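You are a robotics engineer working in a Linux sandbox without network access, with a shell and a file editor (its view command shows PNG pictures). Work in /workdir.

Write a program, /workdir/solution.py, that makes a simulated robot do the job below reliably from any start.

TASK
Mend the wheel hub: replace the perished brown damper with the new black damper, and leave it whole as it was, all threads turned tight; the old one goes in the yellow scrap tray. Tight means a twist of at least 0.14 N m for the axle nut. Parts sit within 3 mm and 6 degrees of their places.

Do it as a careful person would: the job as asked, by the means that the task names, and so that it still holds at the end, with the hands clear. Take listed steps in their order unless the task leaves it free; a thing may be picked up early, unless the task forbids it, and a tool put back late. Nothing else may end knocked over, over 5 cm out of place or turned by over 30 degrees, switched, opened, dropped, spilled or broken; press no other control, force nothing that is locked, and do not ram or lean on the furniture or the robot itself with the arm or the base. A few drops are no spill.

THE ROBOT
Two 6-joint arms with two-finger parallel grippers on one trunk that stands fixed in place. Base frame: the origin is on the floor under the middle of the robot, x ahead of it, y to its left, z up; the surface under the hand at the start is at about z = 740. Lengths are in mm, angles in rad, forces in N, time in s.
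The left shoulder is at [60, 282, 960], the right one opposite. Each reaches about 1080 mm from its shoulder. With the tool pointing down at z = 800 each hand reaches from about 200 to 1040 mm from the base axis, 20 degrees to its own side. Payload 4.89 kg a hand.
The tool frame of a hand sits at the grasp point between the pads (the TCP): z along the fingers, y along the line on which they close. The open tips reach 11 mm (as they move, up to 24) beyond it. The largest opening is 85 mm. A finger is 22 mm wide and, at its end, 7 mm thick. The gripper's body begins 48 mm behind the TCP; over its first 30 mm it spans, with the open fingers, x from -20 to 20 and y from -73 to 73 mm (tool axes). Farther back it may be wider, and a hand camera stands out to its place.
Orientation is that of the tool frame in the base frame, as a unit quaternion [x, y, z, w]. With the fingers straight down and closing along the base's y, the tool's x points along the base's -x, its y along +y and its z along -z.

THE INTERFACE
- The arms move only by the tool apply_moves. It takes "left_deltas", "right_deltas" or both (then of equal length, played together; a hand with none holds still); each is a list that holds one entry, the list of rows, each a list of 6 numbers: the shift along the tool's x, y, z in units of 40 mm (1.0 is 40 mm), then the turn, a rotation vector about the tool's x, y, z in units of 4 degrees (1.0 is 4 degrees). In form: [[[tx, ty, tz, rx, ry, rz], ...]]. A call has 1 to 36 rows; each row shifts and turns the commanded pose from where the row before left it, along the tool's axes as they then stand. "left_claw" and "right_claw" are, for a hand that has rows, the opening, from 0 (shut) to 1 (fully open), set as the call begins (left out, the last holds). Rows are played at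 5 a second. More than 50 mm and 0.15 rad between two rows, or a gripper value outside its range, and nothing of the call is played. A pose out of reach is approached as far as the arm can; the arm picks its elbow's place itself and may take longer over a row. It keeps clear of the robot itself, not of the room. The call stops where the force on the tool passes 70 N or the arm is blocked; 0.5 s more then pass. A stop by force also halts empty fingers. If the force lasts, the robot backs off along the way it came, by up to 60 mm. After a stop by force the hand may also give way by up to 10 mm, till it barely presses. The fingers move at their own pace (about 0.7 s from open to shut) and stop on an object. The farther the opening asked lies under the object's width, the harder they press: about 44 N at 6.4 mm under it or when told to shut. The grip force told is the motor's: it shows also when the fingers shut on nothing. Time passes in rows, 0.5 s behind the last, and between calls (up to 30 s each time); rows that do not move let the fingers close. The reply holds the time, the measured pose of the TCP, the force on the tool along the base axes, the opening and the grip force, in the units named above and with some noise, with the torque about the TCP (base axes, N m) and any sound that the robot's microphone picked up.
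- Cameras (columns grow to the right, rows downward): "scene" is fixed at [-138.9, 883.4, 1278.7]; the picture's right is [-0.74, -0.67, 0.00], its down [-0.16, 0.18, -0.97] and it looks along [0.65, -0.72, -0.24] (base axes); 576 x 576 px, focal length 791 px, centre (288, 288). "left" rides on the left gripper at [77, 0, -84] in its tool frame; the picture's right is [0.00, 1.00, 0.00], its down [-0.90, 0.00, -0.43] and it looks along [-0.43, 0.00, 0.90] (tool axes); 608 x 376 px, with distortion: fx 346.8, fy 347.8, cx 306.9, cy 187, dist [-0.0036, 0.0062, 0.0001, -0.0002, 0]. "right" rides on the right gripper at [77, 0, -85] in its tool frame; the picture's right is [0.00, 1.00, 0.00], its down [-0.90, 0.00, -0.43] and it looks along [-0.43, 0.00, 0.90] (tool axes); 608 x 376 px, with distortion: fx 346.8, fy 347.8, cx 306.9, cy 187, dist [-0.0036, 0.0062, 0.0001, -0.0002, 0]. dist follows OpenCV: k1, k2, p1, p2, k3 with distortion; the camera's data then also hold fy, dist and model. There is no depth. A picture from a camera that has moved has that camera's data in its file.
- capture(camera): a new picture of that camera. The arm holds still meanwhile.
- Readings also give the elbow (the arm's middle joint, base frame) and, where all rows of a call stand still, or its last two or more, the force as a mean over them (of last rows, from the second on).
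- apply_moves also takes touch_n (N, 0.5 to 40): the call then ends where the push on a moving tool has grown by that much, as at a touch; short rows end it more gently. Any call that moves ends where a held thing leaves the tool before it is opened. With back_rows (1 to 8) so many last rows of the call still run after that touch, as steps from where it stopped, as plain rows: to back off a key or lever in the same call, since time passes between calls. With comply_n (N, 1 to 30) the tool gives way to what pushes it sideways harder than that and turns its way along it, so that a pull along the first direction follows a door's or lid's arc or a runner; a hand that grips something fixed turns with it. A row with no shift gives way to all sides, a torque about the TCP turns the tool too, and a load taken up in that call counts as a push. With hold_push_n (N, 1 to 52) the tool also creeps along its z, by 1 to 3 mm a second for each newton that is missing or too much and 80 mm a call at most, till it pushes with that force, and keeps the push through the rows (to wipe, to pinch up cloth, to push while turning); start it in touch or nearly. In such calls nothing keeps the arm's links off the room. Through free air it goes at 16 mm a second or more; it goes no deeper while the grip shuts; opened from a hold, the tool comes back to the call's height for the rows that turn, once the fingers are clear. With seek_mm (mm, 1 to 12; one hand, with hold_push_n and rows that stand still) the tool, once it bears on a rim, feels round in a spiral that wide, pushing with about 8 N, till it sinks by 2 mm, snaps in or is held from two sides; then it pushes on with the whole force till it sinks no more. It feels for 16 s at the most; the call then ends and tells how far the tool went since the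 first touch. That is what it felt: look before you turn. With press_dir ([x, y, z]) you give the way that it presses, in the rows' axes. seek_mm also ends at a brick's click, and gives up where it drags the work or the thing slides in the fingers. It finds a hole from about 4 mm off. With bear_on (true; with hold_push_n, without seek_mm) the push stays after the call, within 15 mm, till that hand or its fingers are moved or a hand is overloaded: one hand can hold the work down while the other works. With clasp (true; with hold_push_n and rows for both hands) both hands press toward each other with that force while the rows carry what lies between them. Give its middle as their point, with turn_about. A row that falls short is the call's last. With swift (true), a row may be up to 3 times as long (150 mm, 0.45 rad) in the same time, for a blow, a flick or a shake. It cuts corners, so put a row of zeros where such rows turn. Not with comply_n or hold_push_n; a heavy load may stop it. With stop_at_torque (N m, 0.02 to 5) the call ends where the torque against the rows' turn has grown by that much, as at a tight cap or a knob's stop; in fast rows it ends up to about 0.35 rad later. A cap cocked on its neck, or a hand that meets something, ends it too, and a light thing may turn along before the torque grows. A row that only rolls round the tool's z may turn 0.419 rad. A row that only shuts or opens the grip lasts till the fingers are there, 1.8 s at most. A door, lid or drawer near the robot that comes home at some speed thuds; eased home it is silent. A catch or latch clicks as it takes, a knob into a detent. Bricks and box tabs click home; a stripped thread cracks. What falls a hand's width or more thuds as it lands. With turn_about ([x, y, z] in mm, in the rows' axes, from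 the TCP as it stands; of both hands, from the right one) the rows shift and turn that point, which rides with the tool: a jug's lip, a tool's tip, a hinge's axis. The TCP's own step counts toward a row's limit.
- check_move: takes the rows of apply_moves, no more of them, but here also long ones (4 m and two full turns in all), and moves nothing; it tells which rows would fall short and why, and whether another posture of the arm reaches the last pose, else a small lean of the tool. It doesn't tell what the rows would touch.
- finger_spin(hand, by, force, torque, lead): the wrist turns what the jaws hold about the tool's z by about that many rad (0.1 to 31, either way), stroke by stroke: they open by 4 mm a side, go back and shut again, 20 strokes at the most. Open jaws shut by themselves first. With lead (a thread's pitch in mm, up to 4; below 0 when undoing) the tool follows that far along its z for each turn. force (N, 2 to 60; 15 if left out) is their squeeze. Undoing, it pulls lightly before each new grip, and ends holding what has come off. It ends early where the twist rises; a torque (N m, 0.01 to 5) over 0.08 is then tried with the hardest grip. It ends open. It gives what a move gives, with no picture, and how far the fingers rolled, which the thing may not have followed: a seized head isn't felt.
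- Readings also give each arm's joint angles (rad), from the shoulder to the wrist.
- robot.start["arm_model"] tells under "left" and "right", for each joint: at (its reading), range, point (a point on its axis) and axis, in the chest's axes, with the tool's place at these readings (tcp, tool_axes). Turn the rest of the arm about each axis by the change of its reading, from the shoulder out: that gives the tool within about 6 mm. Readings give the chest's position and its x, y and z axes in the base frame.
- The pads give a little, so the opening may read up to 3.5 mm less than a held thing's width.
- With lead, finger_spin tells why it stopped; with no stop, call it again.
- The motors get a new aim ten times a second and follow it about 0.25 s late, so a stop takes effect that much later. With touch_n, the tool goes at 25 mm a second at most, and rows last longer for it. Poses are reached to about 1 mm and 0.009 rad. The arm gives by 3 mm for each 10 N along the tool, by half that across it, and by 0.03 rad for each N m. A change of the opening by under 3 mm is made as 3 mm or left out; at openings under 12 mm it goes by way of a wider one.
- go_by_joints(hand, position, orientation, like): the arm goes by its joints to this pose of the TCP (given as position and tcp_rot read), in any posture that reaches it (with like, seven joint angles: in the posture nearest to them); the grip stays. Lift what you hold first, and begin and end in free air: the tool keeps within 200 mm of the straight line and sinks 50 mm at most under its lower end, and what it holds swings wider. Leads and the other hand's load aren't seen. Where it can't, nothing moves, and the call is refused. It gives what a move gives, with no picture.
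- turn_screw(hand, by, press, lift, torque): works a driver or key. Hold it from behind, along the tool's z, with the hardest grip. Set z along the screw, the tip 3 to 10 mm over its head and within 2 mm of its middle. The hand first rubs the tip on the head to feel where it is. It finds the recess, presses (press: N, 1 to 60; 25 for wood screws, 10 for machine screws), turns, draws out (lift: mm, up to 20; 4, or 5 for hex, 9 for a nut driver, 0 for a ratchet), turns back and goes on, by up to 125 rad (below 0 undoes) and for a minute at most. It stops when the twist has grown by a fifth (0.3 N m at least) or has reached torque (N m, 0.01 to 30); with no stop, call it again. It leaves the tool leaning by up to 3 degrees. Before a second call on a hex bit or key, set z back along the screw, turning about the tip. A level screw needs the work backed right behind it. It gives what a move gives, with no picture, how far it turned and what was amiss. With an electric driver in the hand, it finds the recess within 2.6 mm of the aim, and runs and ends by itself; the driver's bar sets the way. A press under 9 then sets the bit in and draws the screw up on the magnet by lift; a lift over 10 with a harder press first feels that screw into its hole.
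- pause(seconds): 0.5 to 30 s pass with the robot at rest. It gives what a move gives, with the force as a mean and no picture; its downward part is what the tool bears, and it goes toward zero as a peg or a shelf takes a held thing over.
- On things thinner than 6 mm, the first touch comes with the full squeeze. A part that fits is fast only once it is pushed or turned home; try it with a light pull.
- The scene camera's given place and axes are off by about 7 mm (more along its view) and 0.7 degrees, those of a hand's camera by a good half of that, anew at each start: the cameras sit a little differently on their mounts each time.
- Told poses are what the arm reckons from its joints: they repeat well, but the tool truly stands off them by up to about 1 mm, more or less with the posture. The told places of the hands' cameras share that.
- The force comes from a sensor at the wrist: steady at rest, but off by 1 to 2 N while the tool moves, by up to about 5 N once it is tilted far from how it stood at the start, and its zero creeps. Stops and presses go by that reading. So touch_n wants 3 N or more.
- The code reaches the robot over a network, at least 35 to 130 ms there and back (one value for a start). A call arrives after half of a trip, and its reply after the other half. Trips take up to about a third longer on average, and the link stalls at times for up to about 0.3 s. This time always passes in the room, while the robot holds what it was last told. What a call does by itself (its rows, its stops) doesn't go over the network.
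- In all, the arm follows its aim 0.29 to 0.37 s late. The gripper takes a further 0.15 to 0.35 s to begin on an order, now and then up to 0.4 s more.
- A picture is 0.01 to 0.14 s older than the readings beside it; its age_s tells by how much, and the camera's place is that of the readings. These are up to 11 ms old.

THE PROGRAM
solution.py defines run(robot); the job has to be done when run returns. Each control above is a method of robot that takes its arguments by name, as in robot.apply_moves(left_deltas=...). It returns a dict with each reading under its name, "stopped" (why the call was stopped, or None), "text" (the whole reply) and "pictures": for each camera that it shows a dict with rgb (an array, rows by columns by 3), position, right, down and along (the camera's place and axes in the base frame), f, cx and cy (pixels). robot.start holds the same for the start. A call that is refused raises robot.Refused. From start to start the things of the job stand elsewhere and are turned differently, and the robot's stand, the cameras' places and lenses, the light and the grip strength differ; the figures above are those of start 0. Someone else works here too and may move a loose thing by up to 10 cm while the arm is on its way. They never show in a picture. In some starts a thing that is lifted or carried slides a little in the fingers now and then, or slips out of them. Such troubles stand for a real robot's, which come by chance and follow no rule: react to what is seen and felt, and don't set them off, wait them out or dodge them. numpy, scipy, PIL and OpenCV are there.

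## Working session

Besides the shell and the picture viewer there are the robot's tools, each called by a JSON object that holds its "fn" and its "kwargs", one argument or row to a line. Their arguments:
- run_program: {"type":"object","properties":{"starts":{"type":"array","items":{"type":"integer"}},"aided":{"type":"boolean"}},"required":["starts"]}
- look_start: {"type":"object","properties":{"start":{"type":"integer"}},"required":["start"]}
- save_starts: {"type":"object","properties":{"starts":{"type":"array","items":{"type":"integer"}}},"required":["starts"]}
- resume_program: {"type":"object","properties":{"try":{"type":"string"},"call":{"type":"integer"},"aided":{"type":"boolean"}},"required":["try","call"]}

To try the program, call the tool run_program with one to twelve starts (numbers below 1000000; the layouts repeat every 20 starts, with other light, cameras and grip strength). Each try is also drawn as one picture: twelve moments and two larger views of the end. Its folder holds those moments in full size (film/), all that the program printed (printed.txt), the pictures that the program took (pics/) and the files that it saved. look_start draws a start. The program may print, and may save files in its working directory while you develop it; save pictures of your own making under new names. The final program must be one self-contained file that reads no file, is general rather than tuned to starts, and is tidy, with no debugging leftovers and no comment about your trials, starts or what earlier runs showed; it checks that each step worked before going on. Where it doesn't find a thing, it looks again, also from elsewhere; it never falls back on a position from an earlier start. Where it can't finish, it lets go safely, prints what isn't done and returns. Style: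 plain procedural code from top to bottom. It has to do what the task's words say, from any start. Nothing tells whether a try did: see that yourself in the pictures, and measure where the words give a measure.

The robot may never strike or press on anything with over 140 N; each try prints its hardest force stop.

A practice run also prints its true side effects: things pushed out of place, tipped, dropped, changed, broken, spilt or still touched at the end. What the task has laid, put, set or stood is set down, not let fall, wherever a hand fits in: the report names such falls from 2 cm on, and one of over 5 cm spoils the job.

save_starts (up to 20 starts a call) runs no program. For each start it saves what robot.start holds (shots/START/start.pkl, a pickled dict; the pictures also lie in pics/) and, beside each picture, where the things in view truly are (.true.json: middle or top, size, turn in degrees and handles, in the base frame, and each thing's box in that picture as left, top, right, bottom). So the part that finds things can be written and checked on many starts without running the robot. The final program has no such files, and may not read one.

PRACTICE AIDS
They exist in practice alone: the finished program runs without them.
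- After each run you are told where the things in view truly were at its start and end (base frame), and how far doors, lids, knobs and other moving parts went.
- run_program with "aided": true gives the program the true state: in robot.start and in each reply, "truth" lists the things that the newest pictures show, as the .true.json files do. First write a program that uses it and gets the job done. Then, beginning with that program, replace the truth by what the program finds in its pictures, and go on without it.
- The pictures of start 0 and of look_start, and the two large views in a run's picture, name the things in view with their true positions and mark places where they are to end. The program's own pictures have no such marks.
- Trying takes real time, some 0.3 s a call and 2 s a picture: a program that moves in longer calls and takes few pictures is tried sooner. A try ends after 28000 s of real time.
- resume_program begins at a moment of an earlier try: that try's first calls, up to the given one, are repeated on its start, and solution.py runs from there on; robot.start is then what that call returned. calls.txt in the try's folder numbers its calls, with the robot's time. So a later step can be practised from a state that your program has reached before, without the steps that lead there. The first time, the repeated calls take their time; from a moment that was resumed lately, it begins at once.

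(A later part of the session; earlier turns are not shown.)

```bash
cd /workdir && cat dev/src/10_head.py dev/src/20_models.py dev/src/30_camera.py dev/src/40_motion.py
```

```text
"""Mends the wheel hub with the left arm: strips it, swaps the brown damper for the black one, rebuilds it.

Lengths are in mm and angles in degrees. A pose is a pair: a place and a matrix of axes."""
import cv2
import numpy as np
from scipy.spatial.transform import Rotation

# Heights of the bench and of the hub's faces, and the axle's thread.
BENCH = 740.0
TRAY_FLOOR, PLATE, HUB_FACE, SPROCKET = BENCH + 4, BENCH + 8, BENCH + 78, BENCH + 100.5
THREAD_START, AXLE_TOP = BENCH + 162.5, BENCH + 170
TRAVEL, OVERVIEW = BENCH + 220, BENCH + 320
LEAD = 1.25
POCKET_RADIUS = 38.0
LEAFLET = 100.0         # how far behind the axle the leaflet begins to slope up
TWIST = 0.22            # N m, safely over what counts as tight
SURE = 0.38             # the agreement with a picture from which a thing counts as seen

# For each thing: its colour, its size seen from above, its height, the turn after which it looks the same,
# its width in the grip, how far over its foot the finger tips go, and the height of its foot in the hub.
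THINGS = {
    'nut': dict(colour='grey', size=21, height=9.6, repeat=60, width=19, bite=1.5, seat=BENCH + 154.7),
    'washer': dict(colour='yellow', size=30, height=3.7, repeat=0, width=30, bite=0.6, seat=BENCH + 151),
    'spacer': dict(colour='grey', size=22, height=18, repeat=0, width=22, bite=2.3, seat=BENCH + 133),
    'cover': dict(colour='black', size=42, height=12, repeat=0, width=42, bite=1.8, seat=BENCH + 121),
    'carrier': dict(colour='grey', size=152, height=50, repeat=90, width=42, bite=34.3, seat=BENCH + 71),
    'old damper': dict(colour='brown', size=44, height=26, repeat=360, width=50, bite=17.8, seat=BENCH + 62),
    'new damper': dict(colour='black', size=44, height=26, repeat=360, width=50, bite=17.8, seat=BENCH + 62),
    'tray': dict(colour='yellow', size=140, height=35, repeat=180),
}

# The parts on the axle from the top down, each with the place beside the hub near which it is laid.
STACK = {'nut': (-45, 165), 'washer': (22, 160), 'spacer': (-45, 222), 'cover': (34, 228), 'carrier': (-10, 320)}
KEYED = ('carrier', 'old damper', 'new damper')     # these go in only when rightly turned

# How a fallen thing may lie other than upright, as turns about z, x and y, and the things that have no upper side.
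DAMPER_FACES = [(0, 0, 90), (0, 0, 180), (0, 0, 270), (-22, -90, 0), (22, 90, 0)]
TOPPLED = {'nut': [(0, 0, 90)], 'spacer': [(0, 0, 90)], 'cover': [(0, 0, 90), (0, 0, 180)],
           'old damper': DAMPER_FACES, 'new damper': DAMPER_FACES}
REVERSIBLE = ('nut', 'washer', 'spacer')
LOOK_ALIKES = {'nut': 'spacer', 'spacer': 'nut', 'cover': 'new damper', 'new damper': 'cover'}
PITCH_RANGE = (-50, 59)     # how far the hand can pitch close to the bench; its camera rises as the angle grows

# Colours as log(red / green) and log(green / blue), less those of the bench.
HUES = {'green': (0, 0), 'blue': (-0.1, -0.42), 'grey': (0.19, -0.14), 'brown': (0.31, 0.0), 'yellow': (0.35, 0.55),
        'red': (0.9, -0.05)}
OPPONENT = np.array([[0.33, 0.33, 0.33], [1.2, -1.2, 0], [0.4, 0.4, -0.8]], np.float32).T

UP = np.array([0.0, 0.0, 1.0])
DOWN = np.diag([-1.0, 1.0, -1.0])
ARM_AXIS = np.array([60.0, 420.0])

now = {}                # the robot's newest readings
mount = np.zeros(6)     # how far the left camera sits off its told place and axes
known = {}              # the pose in which the hub and each thing were last seen or left
mounted = set()         # the things that sit in the hub
fallen = set()          # the things that have slipped out of the fingers, and may lie any way up
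missing = set()         # the things that have to be searched for
letdowns = []           # the places at which a lost thing seemed to lie but did not


# ---------------------------------------------------------------- geometry

def turn_by(degrees):
    return Rotation.from_rotvec(np.radians(degrees)).as_matrix()


def turn_of(axes):
    return np.degrees(Rotation.from_matrix(axes).as_rotvec())


def wrap(angle, period=360):
    return (angle + period / 2) % period - period / 2


def yaw_of(axes):
    """How far the axes are turned about the vertical."""
    return np.degrees(np.arctan2(axes[1, 0] - axes[0, 1], axes[0, 0] + axes[1, 1]))


def tilt_of(axes):
    return np.degrees(np.arccos(np.clip(axes[2, 2], -1, 1)))


def at_height(place, z):
    return np.array([place[0], place[1], z], float)


def apart(a, b):
    """The level distance between places."""
    return np.linalg.norm(np.asarray(a)[..., :2] - np.asarray(b)[..., :2], axis=-1)


def grid(middle, reach, step):
    """A level square of places around the middle."""
    line = np.arange(-reach, reach + 1, step)
    return middle + np.stack(np.meshgrid(line, line, [0.0], indexing='ij'), -1)[:, :, 0]


def tool(hand='left'):
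    return np.array(now[hand + '_position'], float), Rotation.from_quat(now[hand + '_tcp_rot']).as_matrix()


def tip(opening):
    """How far the finger tips reach beyond the TCP."""
    return 11 + 57.15 * (np.sqrt(1 - (opening / 114.3 - 0.103) ** 2) - 0.767)


# ---------------------------------------------------------------- shapes of the things

def ring(radius, corners=32, middle=(0, 0), phase=0):
    angles = np.radians(phase + np.arange(corners) * 360 / corners)
    return np.array(middle[:2]) + radius * np.c_[np.cos(angles), np.sin(angles)]


def rim(outline, z, step=1.5):
    """Points along a level outline, each with the edge's direction."""
    points = []
    for a, b in zip(outline, np.roll(outline, -1, 0)):
        length = np.linalg.norm(b - a)
        count = max(1, round(length / step))
        points += [[*(a + (b - a) * (i + 0.5) / count), z, *((b - a) / length), 0] for i in range(count)]
    return np.array(points)


def uprights(corners, foot, top):
    """Points up the upright edges at these corners, each with the edge's direction."""
    return np.reshape([[x, y, z, *UP] for x, y in corners for z in np.arange(foot + 1, top, 1.5)], (-1, 6))


def shape(edges, solids, face, walls=()):
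    """A thing's edges, convex solids, points that show its colour, and the solids whose sides stand out.

    Its origin is the middle of its foot."""
    return dict(edges=np.vstack(edges), solids=solids, face=np.vstack(face)[:, :3], walls=walls)


def make_shapes():
    hexagon = ring(11.05, 6, phase=30)
    teeth = np.vstack([np.array([[68.5, -3.2], [76.5, -1.7], [76.5, 1.7], [68.5, 3.2]]) @ turn_by(UP * angle)[:2, :2].T
                       for angle in range(0, 360, 10)])
    foot, body, top = ([(np.array([[-x, slot], [x, slot], [x, long], [-x, short]]) * [1, side])[::side]
                        for side in (1, -1)]
                       for x, slot, short, long in
                       ((10.8, 4.5, 15.8, 25), (11.8, 4.4, 16, 25.6), (11.2, 6.1, 15.4, 25)))
    web = np.array([[-11, -5], [11, -5], [11, 5], [-11, 5]])
    blocks = [(outline, 3, 23) for outline in body]
    damper = shape([rim(np.vstack([foot[0][2:], foot[1][:2]]), 0), rim(web, 5)] + [rim(outline, 26) for outline in top]
                   + [rim(outline, 23, 6) for outline in body],
                   blocks + [(outline, 0, 26) for outline in top] + [(web * [1, 3], 0, 3), (web, 0, 5)],
                   [rim(ring(5, 12, (1, y)), 20) for y in (-12, 12)], blocks)
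    border = ring(12, 32, phase=5.6)
    border = border + np.sign(border) * [53, 43]
    shapes = {
        'plate': shape([rim(ring(90.2 * 2 ** 0.5, 4, phase=45), 6.3, 4)],
                       [(ring(79), 20, 101), (ring(22), 100, 170)], [rim(ring(115, 4, phase=45), 6, 8)]),
        'nut': shape([rim(hexagon, 9.6, 1), rim(hexagon, 0, 2), rim(ring(6.1), 9.6), uprights(hexagon, 0, 9.6)],
                     [(hexagon, 0, 9.6)], [rim(ring(8), 6)]),
        'washer': shape([rim(ring(15, 64), 3.4), rim(ring(15), 0.3, 3), rim(ring(6.3), 3.4)],
                        [(ring(15), 0.3, 3.4)], [rim(ring(12), 3.7)]),
        'spacer': shape([rim(ring(10.8, 48), 17.4), rim(ring(11, 24), 0.6, 3), rim(ring(6.4), 17.4)],
                        [(ring(11), 0.6, 17.4)], [rim(ring(8.5), 14)], [(ring(11), 0.6, 17.4)]),
        'cover': shape([rim(ring(21, 64), 0), rim(ring(21), 8.5, 4), rim(ring(17.9, 64), 12), rim(ring(6.3), 12),
                        rim(ring(6.3), 0)],
                       [(ring(21), 0, 8.5), (ring(17.9), 8.5, 12)], [rim(ring(12), 8)], [(ring(21), 0, 8.5)]),
        'carrier': shape([rim(teeth, 29.5, 3), rim(ring(17.2, 48), 50), rim(ring(20.5, 48), 49)]
                         + [rim(ring(8.2, 40, middle), 29.5) for middle in ring(52, 4)],
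                         [(ring(21), 29, 49)], [rim(ring(33), 29, 8), rim(ring(64), 29, 12)]),
        'old damper': damper,
        'new damper': damper,
        'tray': shape([rim(border, 35, 3), rim(border * 0.95, 0, 3)], [(border * 0.95, 0, 35)],
                      [rim(border * 0.93, 35, 8)]),
    }
    rise = {name: THINGS[name]['seat'] - BENCH for name in STACK}
    shapes['stack'] = shape([shapes[name]['edges'] + [0, 0, rise[name], 0, 0, 0]
                             for name in ('carrier', 'cover', 'washer')],
                            [(outline, z0 + rise[name], z1 + rise[name])
                             for name in STACK for outline, z0, z1 in shapes[name]['solids']], [rim(ring(13), 155)])
    return shapes


SHAPES = make_shapes()


def hub_steps():
    """The hub as it now stands: round steps, each with its radius and the height of its top."""
    steps = [(70, BENCH + 68), (62, HUB_FACE), (6.5, AXLE_TOP)]
    return steps + ([(76, SPROCKET - 2.5), (21, SPROCKET + 18.5)] if 'carrier' in mounted else [])


def bolts():
    """The places of the bolt heads in the corners of the hub's plate, and on the sprocket while it sits on the hub."""
    circles = [('hub', 107, PLATE)] + [('carrier', 46, SPROCKET)] * ('carrier' in mounted)
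    return [at_height(place, z) for name, radius, z in circles
            for place in ring(radius, 4, known[name][0], 45 + yaw_of(known[name][1]))]


def pockets():
    """The poses of the four dampers in the hub."""
    hub, axes = known['hub']
    turns = [turn_by(UP * angle) @ axes for angle in range(0, 360, 90)]
    return [(at_height(hub, THINGS['old damper']['seat']) + POCKET_RADIUS * each[:, 0], each) for each in turns]


def post(radius, middle, foot, top):
    """The corners of an upright cylinder."""
    return np.array([[x, y, z] for x, y in ring(radius, 24, middle) for z in (foot, top)])


def in_leaflet(points):
    """Which points lie in or under the leaflet that slopes up behind the hub, or near the wall behind that."""
    x, y, z = np.moveaxis(points - known['hub'][0], -1, 0)
    return (x - z > LEAFLET) & (y > -230) | (x > 2.5 * LEAFLET)


def home(name):
    """The pose of the thing when it sits in the hub."""
    place, axes = known['pocket' if 'damper' in name and 'pocket' in known else 'hub']
    return at_height(place, THINGS[name].get('seat', BENCH)), axes


def inside(name, places, half):
    """Which places lie within a rectangle that is centred on the named thing and turned like it."""
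    return name in known and np.all(np.abs((places - known[name][0]) @ known[name][1])[..., :2] < half, axis=-1)


def past_tray_wall(place, points):
    """Which points lie in the tray's wall or on its other side from the place."""
    if inside('tray', place, (63, 53)):
        return ~inside('tray', points, (61, 51)) & (points[:, 2] < BENCH + 36)
    return inside('tray', points, (68, 58)) & (points[:, 2] < BENCH + 36)


def levels(name, place):
    """The heights at which the thing can rest at this place."""
    if name == 'tray':
        return [BENCH]
    seat, distance = THINGS[name]['seat'], apart(place, known['hub'][0])
    if distance < 72 and apart(place, home(name)[0]) < 8:
        return {'nut': [seat, (seat + THREAD_START) / 2, THREAD_START], 'carrier': [seat, seat + 8, seat + 17],
                'old damper': [seat, seat + 8, HUB_FACE], 'new damper': [seat, seat + 8, HUB_FACE]}.get(name, [seat])
    if distance < 72:
        return [SPROCKET] if 'carrier' in mounted else [HUB_FACE, HUB_FACE + 10]
    if inside('tray', place, (62, 52)):
        return [TRAY_FLOOR]
    return [PLATE] if inside('hub', place, (90, 90)) else [BENCH]


def middle_of(name, pose):
    return pose[0] + pose[1][:, 2] * THINGS[name]['height'] / 2


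def lowest(name, pose):
    """The height of the thing's lowest point."""
    return pose[0][2] + min((SHAPES[name]['edges'][:, :3] @ pose[1][2]).min(), 0)


def lying(name, axes, place):
    """The pose in which the thing, turned like this, has its middle over the place and rests on it."""
    z = place[2] - lowest(name, (np.zeros(3), axes))
    return at_height(place - axes[:, 2] * THINGS[name]['height'] / 2, z), axes


def resting_poses(name, place):
    """Every way in which the thing may lie at this place."""
    ways = [turn_by(UP * yaw) for yaw in range(0, max(THINGS[name]['repeat'], 1), 2 if name == 'carrier' else 10)]
    if name in fallen and apart(place, known['hub'][0]) > 8:
        ways += [turn_by(UP * yaw) @ Rotation.from_euler('zxy', way, degrees=True).as_matrix()
                 for way in TOPPLED.get(name, []) for yaw in range(0, 360, 10)]
    poses = [lying(name, axes, at_height(place, z)) for z in levels(name, place) for axes in ways]
    if name in fallen and 'damper' in name and apart(place, home(name)[0]) < 8:
        seat, axes = home(name)
        poses += [lying(name, axes @ turn_by([0, tilt, 0]), seat + UP * 4) for tilt in (-44, -25, 25, 44)]
    return poses


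# ---------------------------------------------------------------- pictures

def camera(pic, offset=None):
    """The pose of a picture's camera, corrected for how it sits on its mount."""
    axes = np.array([pic['right'], pic['down'], pic['along']], float).T
    offset = mount if offset is None else offset
    return np.array(pic['position']) + axes @ offset[:3], axes @ turn_by(offset[3:])


def project(pic, points, offset=None):
    place, axes = camera(pic, offset)
    q = (points - place) @ axes
    depth = np.maximum(q[..., 2], 1.0)
    x, y = np.clip(q[..., 0] / depth, -2, 2), np.clip(q[..., 1] / depth, -2, 2)
    k1, k2, p1, p2, k3 = pic['dist']
    r2 = x * x + y * y
    gain = 1 + r2 * (k1 + r2 * (k2 + r2 * k3))
    u = x * gain + 2 * p1 * x * y + p2 * (r2 + 2 * x * x)
    v = y * gain + 2 * p2 * x * y + p1 * (r2 + 2 * y * y)
    return np.stack([pic['f'] * u + pic['cx'], pic['fy'] * v + pic['cy']], -1)


def sample(image, uv):
    """The image's values at any array of pixel places; zero outside the image."""
    flat = uv.reshape(-1, 2).astype(np.float32)
    block = np.resize(flat, (len(flat) // 512 + 1, 512, 2))
    values = cv2.remap(image, block, None, cv2.INTER_LINEAR)
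    return values.reshape((-1,) + image.shape[2:])[:len(flat)].reshape(uv.shape[:-1] + image.shape[2:])


def shows(pic, layer, points):
    """A layer of the picture at places in the room."""
    return sample(pic[layer], project(pic, points))


def clear_of(pic, bodies, margin=0):
    """A mask of the pixels that none of the convex bodies covers, each given by points."""
< truncated lines 314-317 >


def fingers():
    """The hand's own fingers, as boxes."""
    tcp, axes = tool()
    half, end = now['left_gripper_width'] / 2, tip(now['left_gripper_width'])
    margin = 0.7 if mount.any() else 5.0
    boxes = ((11, half, half + 8, end - 38, end), (11, half, half + 14, end - 42, end - 7),
             (20, half + 4, 72, -60, end - 38))
    return [tcp + np.array([[a, side * b, c] for a in (-x - margin, x + margin) for b in (y0 - margin, y1 + margin)
                            for c in (z0, z1 + margin)]) @ axes.T for side in (-1, 1) for x, y0, y1, z0, z1 in boxes]


def known_bodies():
    """The grey and black parts whose places are known, and the body of the hub."""
    if 'hub' not in known:
        return [], []
    hub = known['hub'][0]
    poses = [(name, known[name]) for name in THINGS.keys() & known.keys() - fallen - missing
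             if THINGS[name]['colour'] in ('grey', 'black') and (name != 'carrier' or name not in mounted)]
    if 'pocket' in known and 'carrier' not in mounted:
        poses += [('new damper', pose) for pose in pockets()]
    parts = [place + SHAPES[name]['edges'][:, :3] @ axes.T for name, (place, axes) in poses]
    parts += [post(7, bolt, bolt[2], bolt[2] + 5) for bolt in bolts()] + [post(6, hub, SPROCKET, AXLE_TOP)]
    return parts, [post(radius + 2, hub, PLATE, top) for radius, top in hub_steps()]


def prepare(pic):
    """Adds layers to a picture: what the fingers leave free, a mask for each colour, and the run of its edges.

    'open' is what no known part covers; 'stray' is the grey that nothing known accounts for."""
    pic = dict(pic, image=cv2.GaussianBlur(np.asarray(pic['rgb'], np.float32), (0, 0), 0.7))
    seen = pic['seen'] = np.pad(clear_of(pic, fingers())[3:-3, 3:-3], 3)
    logs = np.log(cv2.GaussianBlur(pic['image'], (0, 0), 0.8) + 6)
    hue = logs[..., :2] - logs[..., 1:]
    bench = (hue[..., 1] - hue[..., 0] > 0.24) & (hue[..., 0] < 0.08) & (hue[..., 1] < 0.5)
    bench_hue, light = np.array([-0.12, 0.24]), np.log(110)
    if bench.mean() > 0.03:
        bench_hue, light = np.median(hue[bench], 0), np.median(logs[bench, 1])
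    nearest = np.argmin([((hue - bench_hue - value) ** 2).sum(-1) for value in HUES.values()], 0)
    for index, colour in enumerate(HUES):
        pic[colour] = (nearest == index) * seen
    pic['bare'] = pic['green'] + pic['blue']
    pic['black'] = pic['grey'] * (logs[..., 1] < light - 0.35)
    parts, hub = known_bodies()
    pic['open'] = clear_of(pic, parts, 2)
    pic['stray'] = pic['grey'] * pic['open'] * clear_of(pic, hub, 2)
    channels = np.log(pic['image'] + 15) @ OPPONENT
    du, dv = cv2.Scharr(channels, -1, 1, 0) / 32, cv2.Scharr(channels, -1, 0, 1) / 32
    run_of_edges = cv2.GaussianBlur(np.dstack([(du * du - dv * dv).sum(-1), (2 * du * dv).sum(-1)]), (0, 0), 0.8)
    strength = np.linalg.norm(run_of_edges, axis=-1)
    around = cv2.GaussianBlur(strength, (0, 0), 3)
    pic['edges'] = run_of_edges * (seen / (strength + 0.3 * around + 0.025 ** 2))[..., None]
    return pic


def unexplained(pic, name):
    """The layer with the thing's colour, less what is known to have that colour too."""
    return pic['stray' if THINGS[name]['colour'] in ('grey', 'black') else THINGS[name]['colour']]


def hidden(points, eye, solids):
    """Which points lie behind one of the convex upright solids, seen from the eye."""
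    out = np.zeros(len(points), bool)
    for outline, z0, z1 in solids:
        side = np.roll(outline, -1, 0) - outline
        normals = np.c_[side[:, 1], -side[:, 0], np.zeros(len(side))] / np.linalg.norm(side, axis=1)[:, None]
        bounds = np.r_[(normals[:, :2] * outline).sum(1), z1, -z0] - 0.15
        normals = np.r_[normals, [UP, -UP]]
        rate = (eye - points) @ normals.T + 1e-9
        t = (bounds - points @ normals.T) / rate
        out |= np.where(rate < 0, t, 0).max(1) < np.where(rate > 0, t, 1).min(1)
    return out


def outline_in(pic, model, place, axes, offset=None):
    """The model's edge points that face the camera, with their pixels and their normals in the picture."""
    eye = camera(pic, offset)[0]
    own_eye = (eye - place) @ axes
    edges = [model['edges']]
    for outline, z0, z1 in model['walls']:
        side = np.roll(outline, -1, 0) - outline
        facing = ((own_eye[:2] - outline) * side[:, ::-1]) @ [1, -1] > 0
        edges.append(uprights(outline[facing != np.roll(facing, 1)], z0, z1))
    edges = np.vstack(edges)
    keep = ~hidden(edges[:, :3], own_eye, model['solids'])
    if 'hub' in known:
        steps = [(ring(radius, 16, known['hub'][0]), BENCH + 20, top) for radius, top in hub_steps()]
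        keep &= ~hidden(place + edges[:, :3] @ axes.T, eye, steps)
    points, tangents = edges[keep, :3], edges[keep, 3:]
    uv = project(pic, place + points @ axes.T, offset)
    along = project(pic, place + (points + 0.2 * tangents) @ axes.T, offset) - uv
    return points, uv, along[:, ::-1] * [1, -1] / (np.linalg.norm(along, axis=1)[:, None] + 1e-9)


def nearest_edges(pic, uv, normal, reach):
    """For each point, how far along its normal the best edge of the picture lies, and how clear it is."""
    steps = np.arange(-reach - 1.5, reach + 1.6, 0.5)
    line = uv[:, None] + steps[:, None] * normal[:, None]
    profile = sample(pic['image'], line)
    profile = profile / (profile.mean((1, 2), keepdims=True) + 15)
    change = np.linalg.norm((profile[:, 4:] - profile[:, :-4]) @ OPPONENT, axis=2)
    free = sample(pic['seen'], line) > 0.99
    change *= free[:, 4:] & free[:, :-4]
    a, b, c = change[:, :-2], change[:, 1:-1], change[:, 2:]
    steps = steps[3:-3]
    merit = np.sqrt(b) * ((b >= a) & (b >= c) & (a > 0) & (c > 0)) * np.exp(-0.5 * (steps / reach) ** 2)
    best = np.arange(len(uv)), merit.argmax(1)
    a, b, c = a[best], b[best], c[best]
    shift = steps[best[1]] + 0.25 * np.clip((c - a) / (2 * b - a - c + 1e-6), -1, 1)
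    return shift, np.clip((b - 0.03) / 0.1, 0, 1) * (merit[best] > 0)


def fit(views, posed, spread, reaches, start=None):
    """Changes a few values until the edges of each view's model lie on those of its picture.

    posed(values) gives the models' place, their axes and the camera's offset; spread tells how far from zero
    each value is likely to lie. Returns the values and the share of the edges that were met."""
    spread = np.array(spread, float)
    values, share = np.zeros(len(spread)) if start is None else start.copy(), 0.0
    for reach in reaches:
        slopes, gaps, met = [np.diag(1 / spread)], [-values / spread], []
        nudged = [posed(values + 0.01 * unit) for unit in np.eye(len(values))]
        for pic, model in views:
            points, uv, normal = outline_in(pic, model, *posed(values))
            shift, clear = nearest_edges(pic, uv, normal, reach)
            weight = np.sqrt(clear) / (1 + (3 * shift / reach) ** 2)
            slope = np.array([((project(pic, p + points @ a.T, o) - uv) * normal).sum(1) for p, a, o in nudged])
            slopes.append(100 * slope.T * weight[:, None])
            gaps.append(shift * weight)
            met.extend((clear * (np.abs(shift) < 1.2))[sample(pic['seen'], uv) > 0.99])
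        values += np.linalg.lstsq(np.vstack(slopes), np.concatenate(gaps), rcond=None)[0]
        share = sum(met) / max(len(met), 20)
    return values, share


def agreement(pic, name, place, axes, shifts):
    """How well the picture bears out the thing in this pose, from 0 to 1, for each shift of it in pixels.

    Its colour and its edges have to show. A lost thing also has to be none of the known ones and to stand out from
    what is around it, and it needs more proof where it is toppled or lies grey on grey."""
    model, colour = SHAPES[name], THINGS[name]['colour']
    toppled, low = tilt_of(axes) > 45, lowest(name, (place, axes)) < BENCH + 40
    lost = name in fallen | missing and (toppled or apart(place, home(name)[0]) > 8)
    face = place + model['face'] @ axes.T
    face = project(pic, face[face[:, 2] > np.quantile(face[:, 2], 0.75 * toppled) - 0.5]) + shifts[:, None]
    coloured = sample(pic[colour], face)
    if lost and colour in ('grey', 'black'):
        coloured *= sample(unexplained(pic, name) if low else pic['open'], face)
    scores = np.clip(0.3 + coloured.sum(1) / (sample(pic['seen'], face).sum(1) + 1), 0, 1)
    worth = scores > (0.6 if lost else 0)
    uv, normal = outline_in(pic, model, place, axes)[1:] if worth.any() else ((), ())
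    if len(uv) < 10:
        return 0 * scores
    wanted = np.c_[normal[:, 0] ** 2 - normal[:, 1] ** 2, 2 * normal[:, 0] * normal[:, 1]]
    edges = uv + shifts[worth, None]
    count = np.maximum(sample(pic['seen'], edges).sum(1), max(0.7 * len(uv), 0.3 * len(model['edges'])))
    scores[worth] *= sample(pic['edges'], edges).reshape(len(edges), -1) @ wanted.ravel() / count
    if lost and low:
        outward = normal * np.sign(((uv - uv.mean(0)) * normal).sum(1))[:, None]
        outermost = (uv * outward).sum(1) > (outward @ uv.T).max(1) - 1.5
        around = (edges + 4 * outward)[:, outermost]
        alike = sample(unexplained(pic, name), around) * sample(pic[colour], around)
        scores[worth] *= np.clip(1.4 - 2.5 * alike.sum(1) / (outermost.sum() + 1), 0, 1)
    elif lost and colour == 'grey':
        scores *= 0.7
    if toppled:
        scores *= 0.73 if name == 'cover' else 0.85
    return scores * worth


def match(pic, name, poses, reach, spread=(3, 3, 0.01, 0.01, 0.01, 5)):
    """The best pose of the thing within a level reach of any of the poses, after its agreement with the picture.

    spread tells how far the last fit may shift and turn it."""
    tried = []
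    for place, axes in poses:
        middle = middle_of(name, (place, axes))
        step = 2.2 * np.linalg.norm(middle - camera(pic)[0]) / pic['f']
        moves = grid(np.zeros(3), step * (reach // step), step).reshape(-1, 3)
        scores = agreement(pic, name, place, axes, project(pic, middle + moves) - project(pic, middle))
        tried.append((scores.max(), place + moves[scores.argmax()], axes))
    results = []
    for _, place, axes in sorted(tried, key=lambda entry: -entry[0])[:3 + len(poses) // 40]:
        values, _ = fit([(pic, SHAPES[name])], lambda v: (place + v[:3], turn_by(v[3:]) @ axes, None),
                        spread, (6, 5, 4, 3, 2, 2))
        pose = place + values[:3], turn_by(values[3:]) @ axes
        results.append((agreement(pic, name, *pose, np.zeros((1, 2)))[0], pose))
    return max(results, key=lambda entry: entry[0])


# ---------------------------------------------------------------- moving the hand

def pointing(yaw, pitch=0.0):
    """The tool's axes with the fingers down, pitched about the line on which they close, then turned."""
    return turn_by(UP * yaw) @ turn_by([0, pitch, 0]) @ DOWN


def wrist_angle(place, axes):
    """Where the left wrist's last joint stands, within its range of 170 each way, at this pose of the tool."""
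    x, y = place[:2] - ARM_AXIS
    return wrap(yaw_of(axes @ DOWN) + np.degrees(np.arctan2(-y, x) - np.arcsin(134 / max(np.hypot(x, y), 150))))


def leaning(place):
    """The outward lean that the tool needs to reach a far place; none for a near one."""
    out = at_height(place[:2] - ARM_AXIS, 0)
    angle = np.degrees(np.arcsin(np.clip((np.linalg.norm(out) - 890) / 242, 0, 0.7)))
    return turn_by(angle * np.cross(out, UP) / np.linalg.norm(out))


def play(robot, rows, opening=None, hand='left', **options):
    """Plays the rows; tells whether they all ran."""
    if opening is not None:
        options[hand + '_claw'] = float(min(opening / 85, 1))
    rows = np.array(rows, float).tolist()
    for first in range(0, len(rows), 36):
        now.update(robot.apply_moves(**{hand + '_deltas': [rows[first:first + 36]]}, **options))
        if now['stopped']:
            return False
    return True


def grip(robot, opening):
    play(robot, np.zeros((1, 6)), opening)


def holding(width):
    return now['left_finger_force'] > 8 and abs(now['left_gripper_width'] - width) < 5


def shift(robot, way, step=45, hand='left', **options):
    count = max(int(np.ceil(np.linalg.norm(way) / step)), 1)
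    return play(robot, [[*(way @ tool(hand)[1] / count / 40), 0, 0, 0]] * count, hand=hand, **options)


def roll(robot, angle, step=22, **options):
    """Turns the hand about its fingers, anticlockwise as seen from above."""
    count = max(int(np.ceil(abs(angle) / step)), 1)
    return play(robot, [[0, 0, 0, 0, 0, -angle / count / 4]] * count, **options)


def rows_to(place, axes, step, turn_step):
    """The rows that take the tool straight to a pose, turning it the way round that its wrist allows."""
    start, before = tool()
    yaws = yaw_of(before @ DOWN), yaw_of(axes @ DOWN)
    tilts = [turn_of(turn_by(-UP * yaw) @ each @ DOWN) for yaw, each in zip(yaws, (before, axes))]
    by_wrist = wrist_angle(place, axes) - wrist_angle(start, before)
    swing = by_wrist + wrap(yaws[1] - yaws[0] - by_wrist)
    turn = abs(swing) + np.linalg.norm(tilts[1] - tilts[0])
    count = int(np.ceil(max(np.linalg.norm(place - start) / step, turn / turn_step, 1)))
    rows = []
    for part in np.arange(1, count + 1) / count:
        after = turn_by(UP * (yaws[0] + swing * part)) @ turn_by(tilts[0] + (tilts[1] - tilts[0]) * part) @ DOWN
        rows.append([*((place - start) @ before / count / 40), *(turn_of(before.T @ after) / 4)])
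        before = after
    return np.array(rows).tolist()


def move(robot, place, axes, step=45, **options):
    return play(robot, rows_to(place, axes, step, 8), **options)


def can_reach(robot, place, axes):
    """Whether the arm can bring the tool to this pose: the last row of the way there must not fall short."""
    rows = rows_to(place, axes, 200, 60)
    return f' {len(rows)} (row' not in robot.check_move(left_deltas=[rows])['text']


def aim(robot, place, axes, **options):
    """Moves the tool to a pose and trims what it misses it by."""
    for _ in range(3):
        if not move(robot, place, axes, 20, **options) or apart(tool()[0], place) < 0.6:
            return


def rise(robot, height, step=45):
    return tool()[0][2] > height - 2 or shift(robot, UP * (height - tool()[0][2]), step)


def is_at(place, axes):
    return np.linalg.norm(tool()[0] - place) < 1.5 and np.linalg.norm(turn_of(tool()[1].T @ axes)) < 1.5


def travel(robot, place, axes, opening, **options):
    """Takes the empty hand to a pose, over everything unless it is nearly there; tells whether it got there."""
    start, before = tool()
    if np.linalg.norm(((place - start) @ before)[:2]) > 20 or np.linalg.norm(turn_of(before.T @ axes)) > 20:
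        if not (rise(robot, TRAVEL) and move(robot, at_height(place, max(place[2], TRAVEL)), axes, opening=opening)):
            return False
    ready = is_at(place, axes) and abs(now['left_gripper_width'] - opening) < 3
    return ready or move(robot, place, axes, opening=opening, **options)
```

```bash
cd /workdir && cat dev/src/50_find.py dev/src/70_job.py
```

```text
# ---------------------------------------------------------------- finding things

def picture(robot):
    return prepare(robot.capture(camera='left')['pictures']['left'])


def overview(robot, place, height=OVERVIEW):
    """A picture from high over the place, or from as near to it as the arm reaches with ease."""
    farthest = known['hub'][0][0] + LEAFLET if 'hub' in known else np.inf
    out = np.array([min(place[0] + 30, farthest), place[1]]) - ARM_AXIS
    out *= np.clip(np.linalg.norm(out), 330, 775) / np.linalg.norm(out)
    opening = None if now['left_finger_force'] > 8 else 85
    rise(robot, min(height, OVERVIEW))
    move(robot, at_height(ARM_AXIS + out, height), pointing(0, 15), opening=opening)
    return picture(robot)


def hub_in(pic):
    """Where a grey sprocket most likely stands over a red plate of the hub's size, after how sure that is."""
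    places = grid(at_height(camera(pic)[0], 0), 480, 4)
    radius = apart(grid(np.zeros(3), 160, 4), (0, 0))
    corners, beyond, disc = (radius > 80) & (radius < 120), (radius > 135) & (radius < 160), radius < 66
    red = cv2.filter2D(shows(pic, 'red', places + UP * PLATE), -1, corners / corners.sum() - beyond / beyond.sum())
    grey = cv2.filter2D(shows(pic, 'grey', places + UP * SPROCKET), -1, disc / disc.sum())
    score = red * grey ** 3
    return score.max(), at_height(places.reshape(-1, 3)[score.argmax()], BENCH)


def calibrate(pics, place, axes):
    """Fits the hub's pose and the camera's seat on its mount to views from several sides; tells whether all agree."""
    def posed(values):
        return at_height(place[:2] + values[:2], BENCH), turn_by(UP * values[2]) @ axes, values[3:]

    place = at_height(place, THINGS['carrier']['seat'])
    poses = [(place + UP * height, axes) for height in range(-15, 16, 5)]
    gaps = [match(pic, 'carrier', poses, 24, (5, 5, 5, 0.01, 0.01, 2))[1][0] - place for pic in pics]
    slopes = [np.c_[np.diag([1, 1, 0]), -camera(pic)[1], np.zeros((3, 3))] for pic in pics]
    values = np.linalg.lstsq(np.vstack(slopes), np.concatenate(gaps), rcond=None)[0]
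    views = [[(pic, SHAPES['plate']), (pic, SHAPES['stack'])] for pic in pics]
    spread = (8, 8, 5, 4, 4, 4, 0.3, 0.3, 0.3)
    values, _ = fit(sum(views, []), posed, spread, (6, 5, 5, 4, 4, 3, 3, 2, 2), values)
    if min(fit(view, posed, spread, (2,), values)[1] for view in views) < 0.55:
        return False
    mount[:] = values[3:]
    known['hub'] = posed(values)[:2]
    return True


def find_hub(robot):
    """Looks for the hub from high up, then measures it from above and from both sides."""
    for over in ((570, 160), (420, 300), (780, 20), (620, 430), (500, -120), (600, 120)):
        score, place = hub_in(overview(robot, over, BENCH + 490))
        if score < 0.04:
            continue
        pics = [overview(robot, place, BENCH + 370)]
        place = at_height(hub_in(pics[0])[1], THINGS['carrier']['seat'])
        score, (place, axes) = match(pics[0], 'carrier', [(place, turn_by(UP * yaw)) for yaw in range(-44, 46, 2)],
                                     24, (5, 5, 5, 0.01, 0.01, 5))
        if score < 0.7 * SURE:
            continue
        for ahead, height, yaw, pitch in ((27, 12, 0, 24), (0, 0, 85, 0), (0, 0, -85, 0), (0, -10, 0, 0)):
            move(robot, at_height(place + [ahead, 0, 0], TRAVEL + height), pointing(yaw, pitch))
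            pics.append(picture(robot))
        if calibrate(pics, place, axes):
            mounted.update(STACK)
            known.update({name: home(name) for name in STACK})
            return
    raise RuntimeError('the hub was not found')


def find_pocket(robot):
    """Picks out, in the open hub, the pocket that holds the brown damper."""
    for offset, yaw, pitch in ((27, 0, 24), (0, 60, 0), (0, -60, 0)):
        travel(robot, at_height(known['hub'][0] + [offset, 0, 0], TRAVEL), pointing(yaw, pitch), 85)
        pic = picture(robot)
        scores = [match(pic, 'old damper', [pocket], 0)[0] for pocket in pockets()]
        if max(scores) > max(0.3, 1.5 * sorted(scores)[-2]):
            known['pocket'] = known['old damper'] = pockets()[int(np.argmax(scores))]
            mounted.add('old damper')
            return
    raise RuntimeError('no brown damper was seen in the hub')


def free_spot(robot, name, first=(-160, 30), nearest=420):
    """A place on the bare bench with room for the thing and the fingers, by choice at this offset from the hub.

    It is no nearer to the arm's axis than given, since the hand cannot pitch close to the robot."""
    room = max(THINGS[name]['size'] / 2, THINGS[name]['width'] / 2 + 22)
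    for offset in (first, STACK['carrier'], (-170, 0), (-120, -180), (-40, -340)):
        wish = known['hub'][0] + at_height(offset, 0)
        places = grid(wish, 180, 3)
        bare = cv2.medianBlur((shows(overview(robot, wish), 'green', places) > 0.5).astype(np.uint8), 3)
        clear = 3 * cv2.distanceTransform(np.pad(bare, 1), cv2.DIST_L2, 5)[1:-1, 1:-1]
        clear *= (apart(places, known['hub'][0]) > 122 + room) & (apart(places, ARM_AXIS) > nearest)
        merit = 10 * np.minimum(clear, room) - apart(places, wish)
        if clear.flat[merit.argmax()] > 0.85 * room:
            return places.reshape(-1, 3)[merit.argmax()]
    raise RuntimeError('there is no free place for the ' + name)


def seen_at(pic, name, place, reach):
    """The thing's pose within reach of the place, after how sure it is."""
    return match(pic, name, resting_poses(name, place), reach)


def patches(pic, name):
    """The places down on the bench at which a wide picture shows a patch of the thing's colour and size."""
    hub, thing = known['hub'][0], THINGS[name]
    places = grid(at_height(camera(pic)[0] + [60, 0, 0], BENCH + 0.7 * thing['height']), 420, 3)
    mask = sample(unexplained(pic, name), project(pic, places))
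    spots = cv2.GaussianBlur(mask, (0, 0), thing['size'] / 12) - cv2.GaussianBlur(mask, (0, 0), thing['size'] / 3)
    near = (apart(places, hub) < 300) & (places[..., 0] > hub[0] - 200) & (name in fallen)
    spots *= near | (cv2.GaussianBlur(shows(pic, 'bare', places), (0, 0), 8 + thing['size'] / 6) > 0.2)
    spots *= ~in_leaflet(places + UP * 20) & (apart(places, ARM_AXIS) < 1080)
    spots *= (apart(places, hub) > 74) & (apart(places, hub + [0, 40, 0]) < 510)
    peaks = (spots > 0.15) & (spots == cv2.dilate(spots, np.ones((thing['size'] // 3,) * 2)))
    return places[peaks][np.argsort(-spots[peaks])[:8]]


def doubts(place):
    """How often a thing has been sought in vain at this place."""
    return sum(apart(place, other) < 16 for other in letdowns)


def sightings(pic, name, patience):
    """The places at which a wide picture may show the thing, the likeliest first.

    The hub's own holes and teeth look like toppled parts, so such a likeness counts there only with some patience."""
    hub = known['hub'][0]
    found = [seen_at(pic, name, place, 8 + THINGS[name]['size'] / 5) for place in patches(pic, name)]
    if name in fallen and apart(camera(pic)[0], hub) < 150:
        found += [seen_at(pic, name, home(name)[0], 0)]
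        for place in ring(52, 10, hub):
            score, pose = seen_at(pic, name, at_height(place, BENCH), 21)
            if patience or score > 0.8 * SURE and abs(pose[1][2, 2]) > 0.7:
                found.append((score, pose))
    likely = []
    for score, pose in sorted(found, key=lambda entry: -entry[0]):
        place = middle_of(name, pose)
        if score > 0.6 * SURE and doubts(place) <= patience and all(apart(place, other) > 15 for other in likely):
            likely.append(place)
    return likely[:3]


def search(robot, name, patience=0):
    """Looks over the bench from one place after another; yields each pose of the thing that a second view bears out."""
    hub = known['hub'][0]
    offsets = ((-70, -170), (-40, 200), (-170, 0), (60, -300), (-170, -330), (-150, 330), (40, 20), (-40, 450))
    places = [hub + at_height(offset, 0) for offset in offsets]
    if name in known:
        places = sorted([known[name][0]] + places, key=lambda place: apart(place, known[name][0]))
    for over in places:
        pic = overview(robot, over)
        for place in sightings(pic, name, patience):
            aside = turn_by(UP * 70 * patience) @ [0, 60 if place[1] > hub[1] else -60, 0]
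            score, pose = seen_at(overview(robot, place + aside), name, place, 6 + THINGS[name]['size'] / 6)
            if score > SURE * (0.6 if name in fallen else 0.85):
                yield pose
                letdowns.append(place)


def find(robot, name):
    missing.add(name)
    for patience in (0, 1):
        for pose in search(robot, name, patience):
            known[name] = pose
            missing.discard(name)
            return
    raise RuntimeError('the ' + name + ' was not found')


# ---------------------------------------------------------------- the job

def has_arrived(name, goal):
    place = middle_of(name, known[name])
    if goal == 'bench':
        return apart(place, known['hub'][0]) > 110 + THINGS[name]['size'] / 2 and tilt_of(known[name][1]) < 3
    return inside('tray', place, (58, 48)) if goal == 'tray' else name in mounted


def bring(robot, name, goal):
    """Brings the thing to the bench, the tray or the hub, and goes on until a picture shows it there.

    A thing that lies toppled or badly for the hand is first stood on a free place. One that seems to have dropped
    into the hub is felt for there, and one that has dropped into the tray is taken up again and set down."""
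    shunned, spots = [], {'bench': free_spot(robot, name, STACK[name], 300)} if goal == 'bench' else {}
    dropped = False
    for _ in range(20):
        pic = locate(robot, name)
        if has_arrived(name, goal) and (not dropped or goal == 'tray' and len(shunned) > 3):
            if dropped:
                print('The old damper has slipped into the tray, where the fingers cannot get at it.')
            fallen.discard(name)
            return
        tcp, axes, width, fits = best_grip(robot, name, pic, shunned)
        stop = goal if goal == 'tray' or fits else 'aside'
        if stop == 'aside' and stop not in spots:
            spots[stop] = free_spot(robot, name)
            continue
        held = take(robot, name, tcp, axes, width, fits)
        if held is None:
            shunned.append(axes)
            shift(robot, -40 * tool()[1][:, 2], 20)
            continue
        if name == 'nut' and name in mounted and goal == 'bench':
            unscrew(robot)
        if name in mounted and goal == 'hub':
            grip(robot, width + 12)
        elif stop in spots:
            put_down(robot, name, held, spots[stop])
        elif not (put_in_tray if goal == 'tray' else put_in_hub)(robot, name, held):
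            put_down(robot, name, held, free_spot(robot, name))
        dropped = goal != 'bench' and name in missing
        shunned.clear()
    raise RuntimeError('the ' + name + ' does not get to the ' + goal)


def stand_clear(robot):
    """Opens the hand, after setting down whatever it holds, and takes it up out of the way."""
    if now['left_finger_force'] > 8 and now['left_gripper_width'] > 5:
        shift(robot, UP * (BENCH - tool()[0][2]), 5, touch_n=8)
        grip(robot, now['left_gripper_width'] + 12)
    rise(robot, OVERVIEW, 30)


def run(robot):
    for memory in (now, known, mounted, fallen, missing, letdowns):
        memory.clear()
    mount[:] = 0
    now.update(robot.start)
    steps = [('find the hub', find_hub, ())]
    steps += [('find the ' + name, find, (name,)) for name in ('new damper', 'tray')]
    steps += [('take off the ' + name, bring, (name, 'bench')) for name in STACK]
    steps += [('find the old damper', find_pocket, ())]
    steps += [('put the old damper in the tray', bring, ('old damper', 'tray'))]
    steps += [('fit the ' + name, bring, (name, 'hub')) for name in ['new damper', *reversed(STACK)]]
    steps += [('tighten the nut', tighten, ())]
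    try:
        shift(robot, [430, -520, 1180] - tool('right')[0], hand='right')
        while steps:
            _, step, arguments = steps[0]
            step(robot, *arguments)
            steps.pop(0)
        print('The hub is mended and its nut is tight.')
    except (RuntimeError, ValueError, cv2.error, robot.Refused) as trouble:
        print(f'Stopped: {trouble}. Not done: {", ".join(step[0] for step in steps)}.')
    stand_clear(robot)
```

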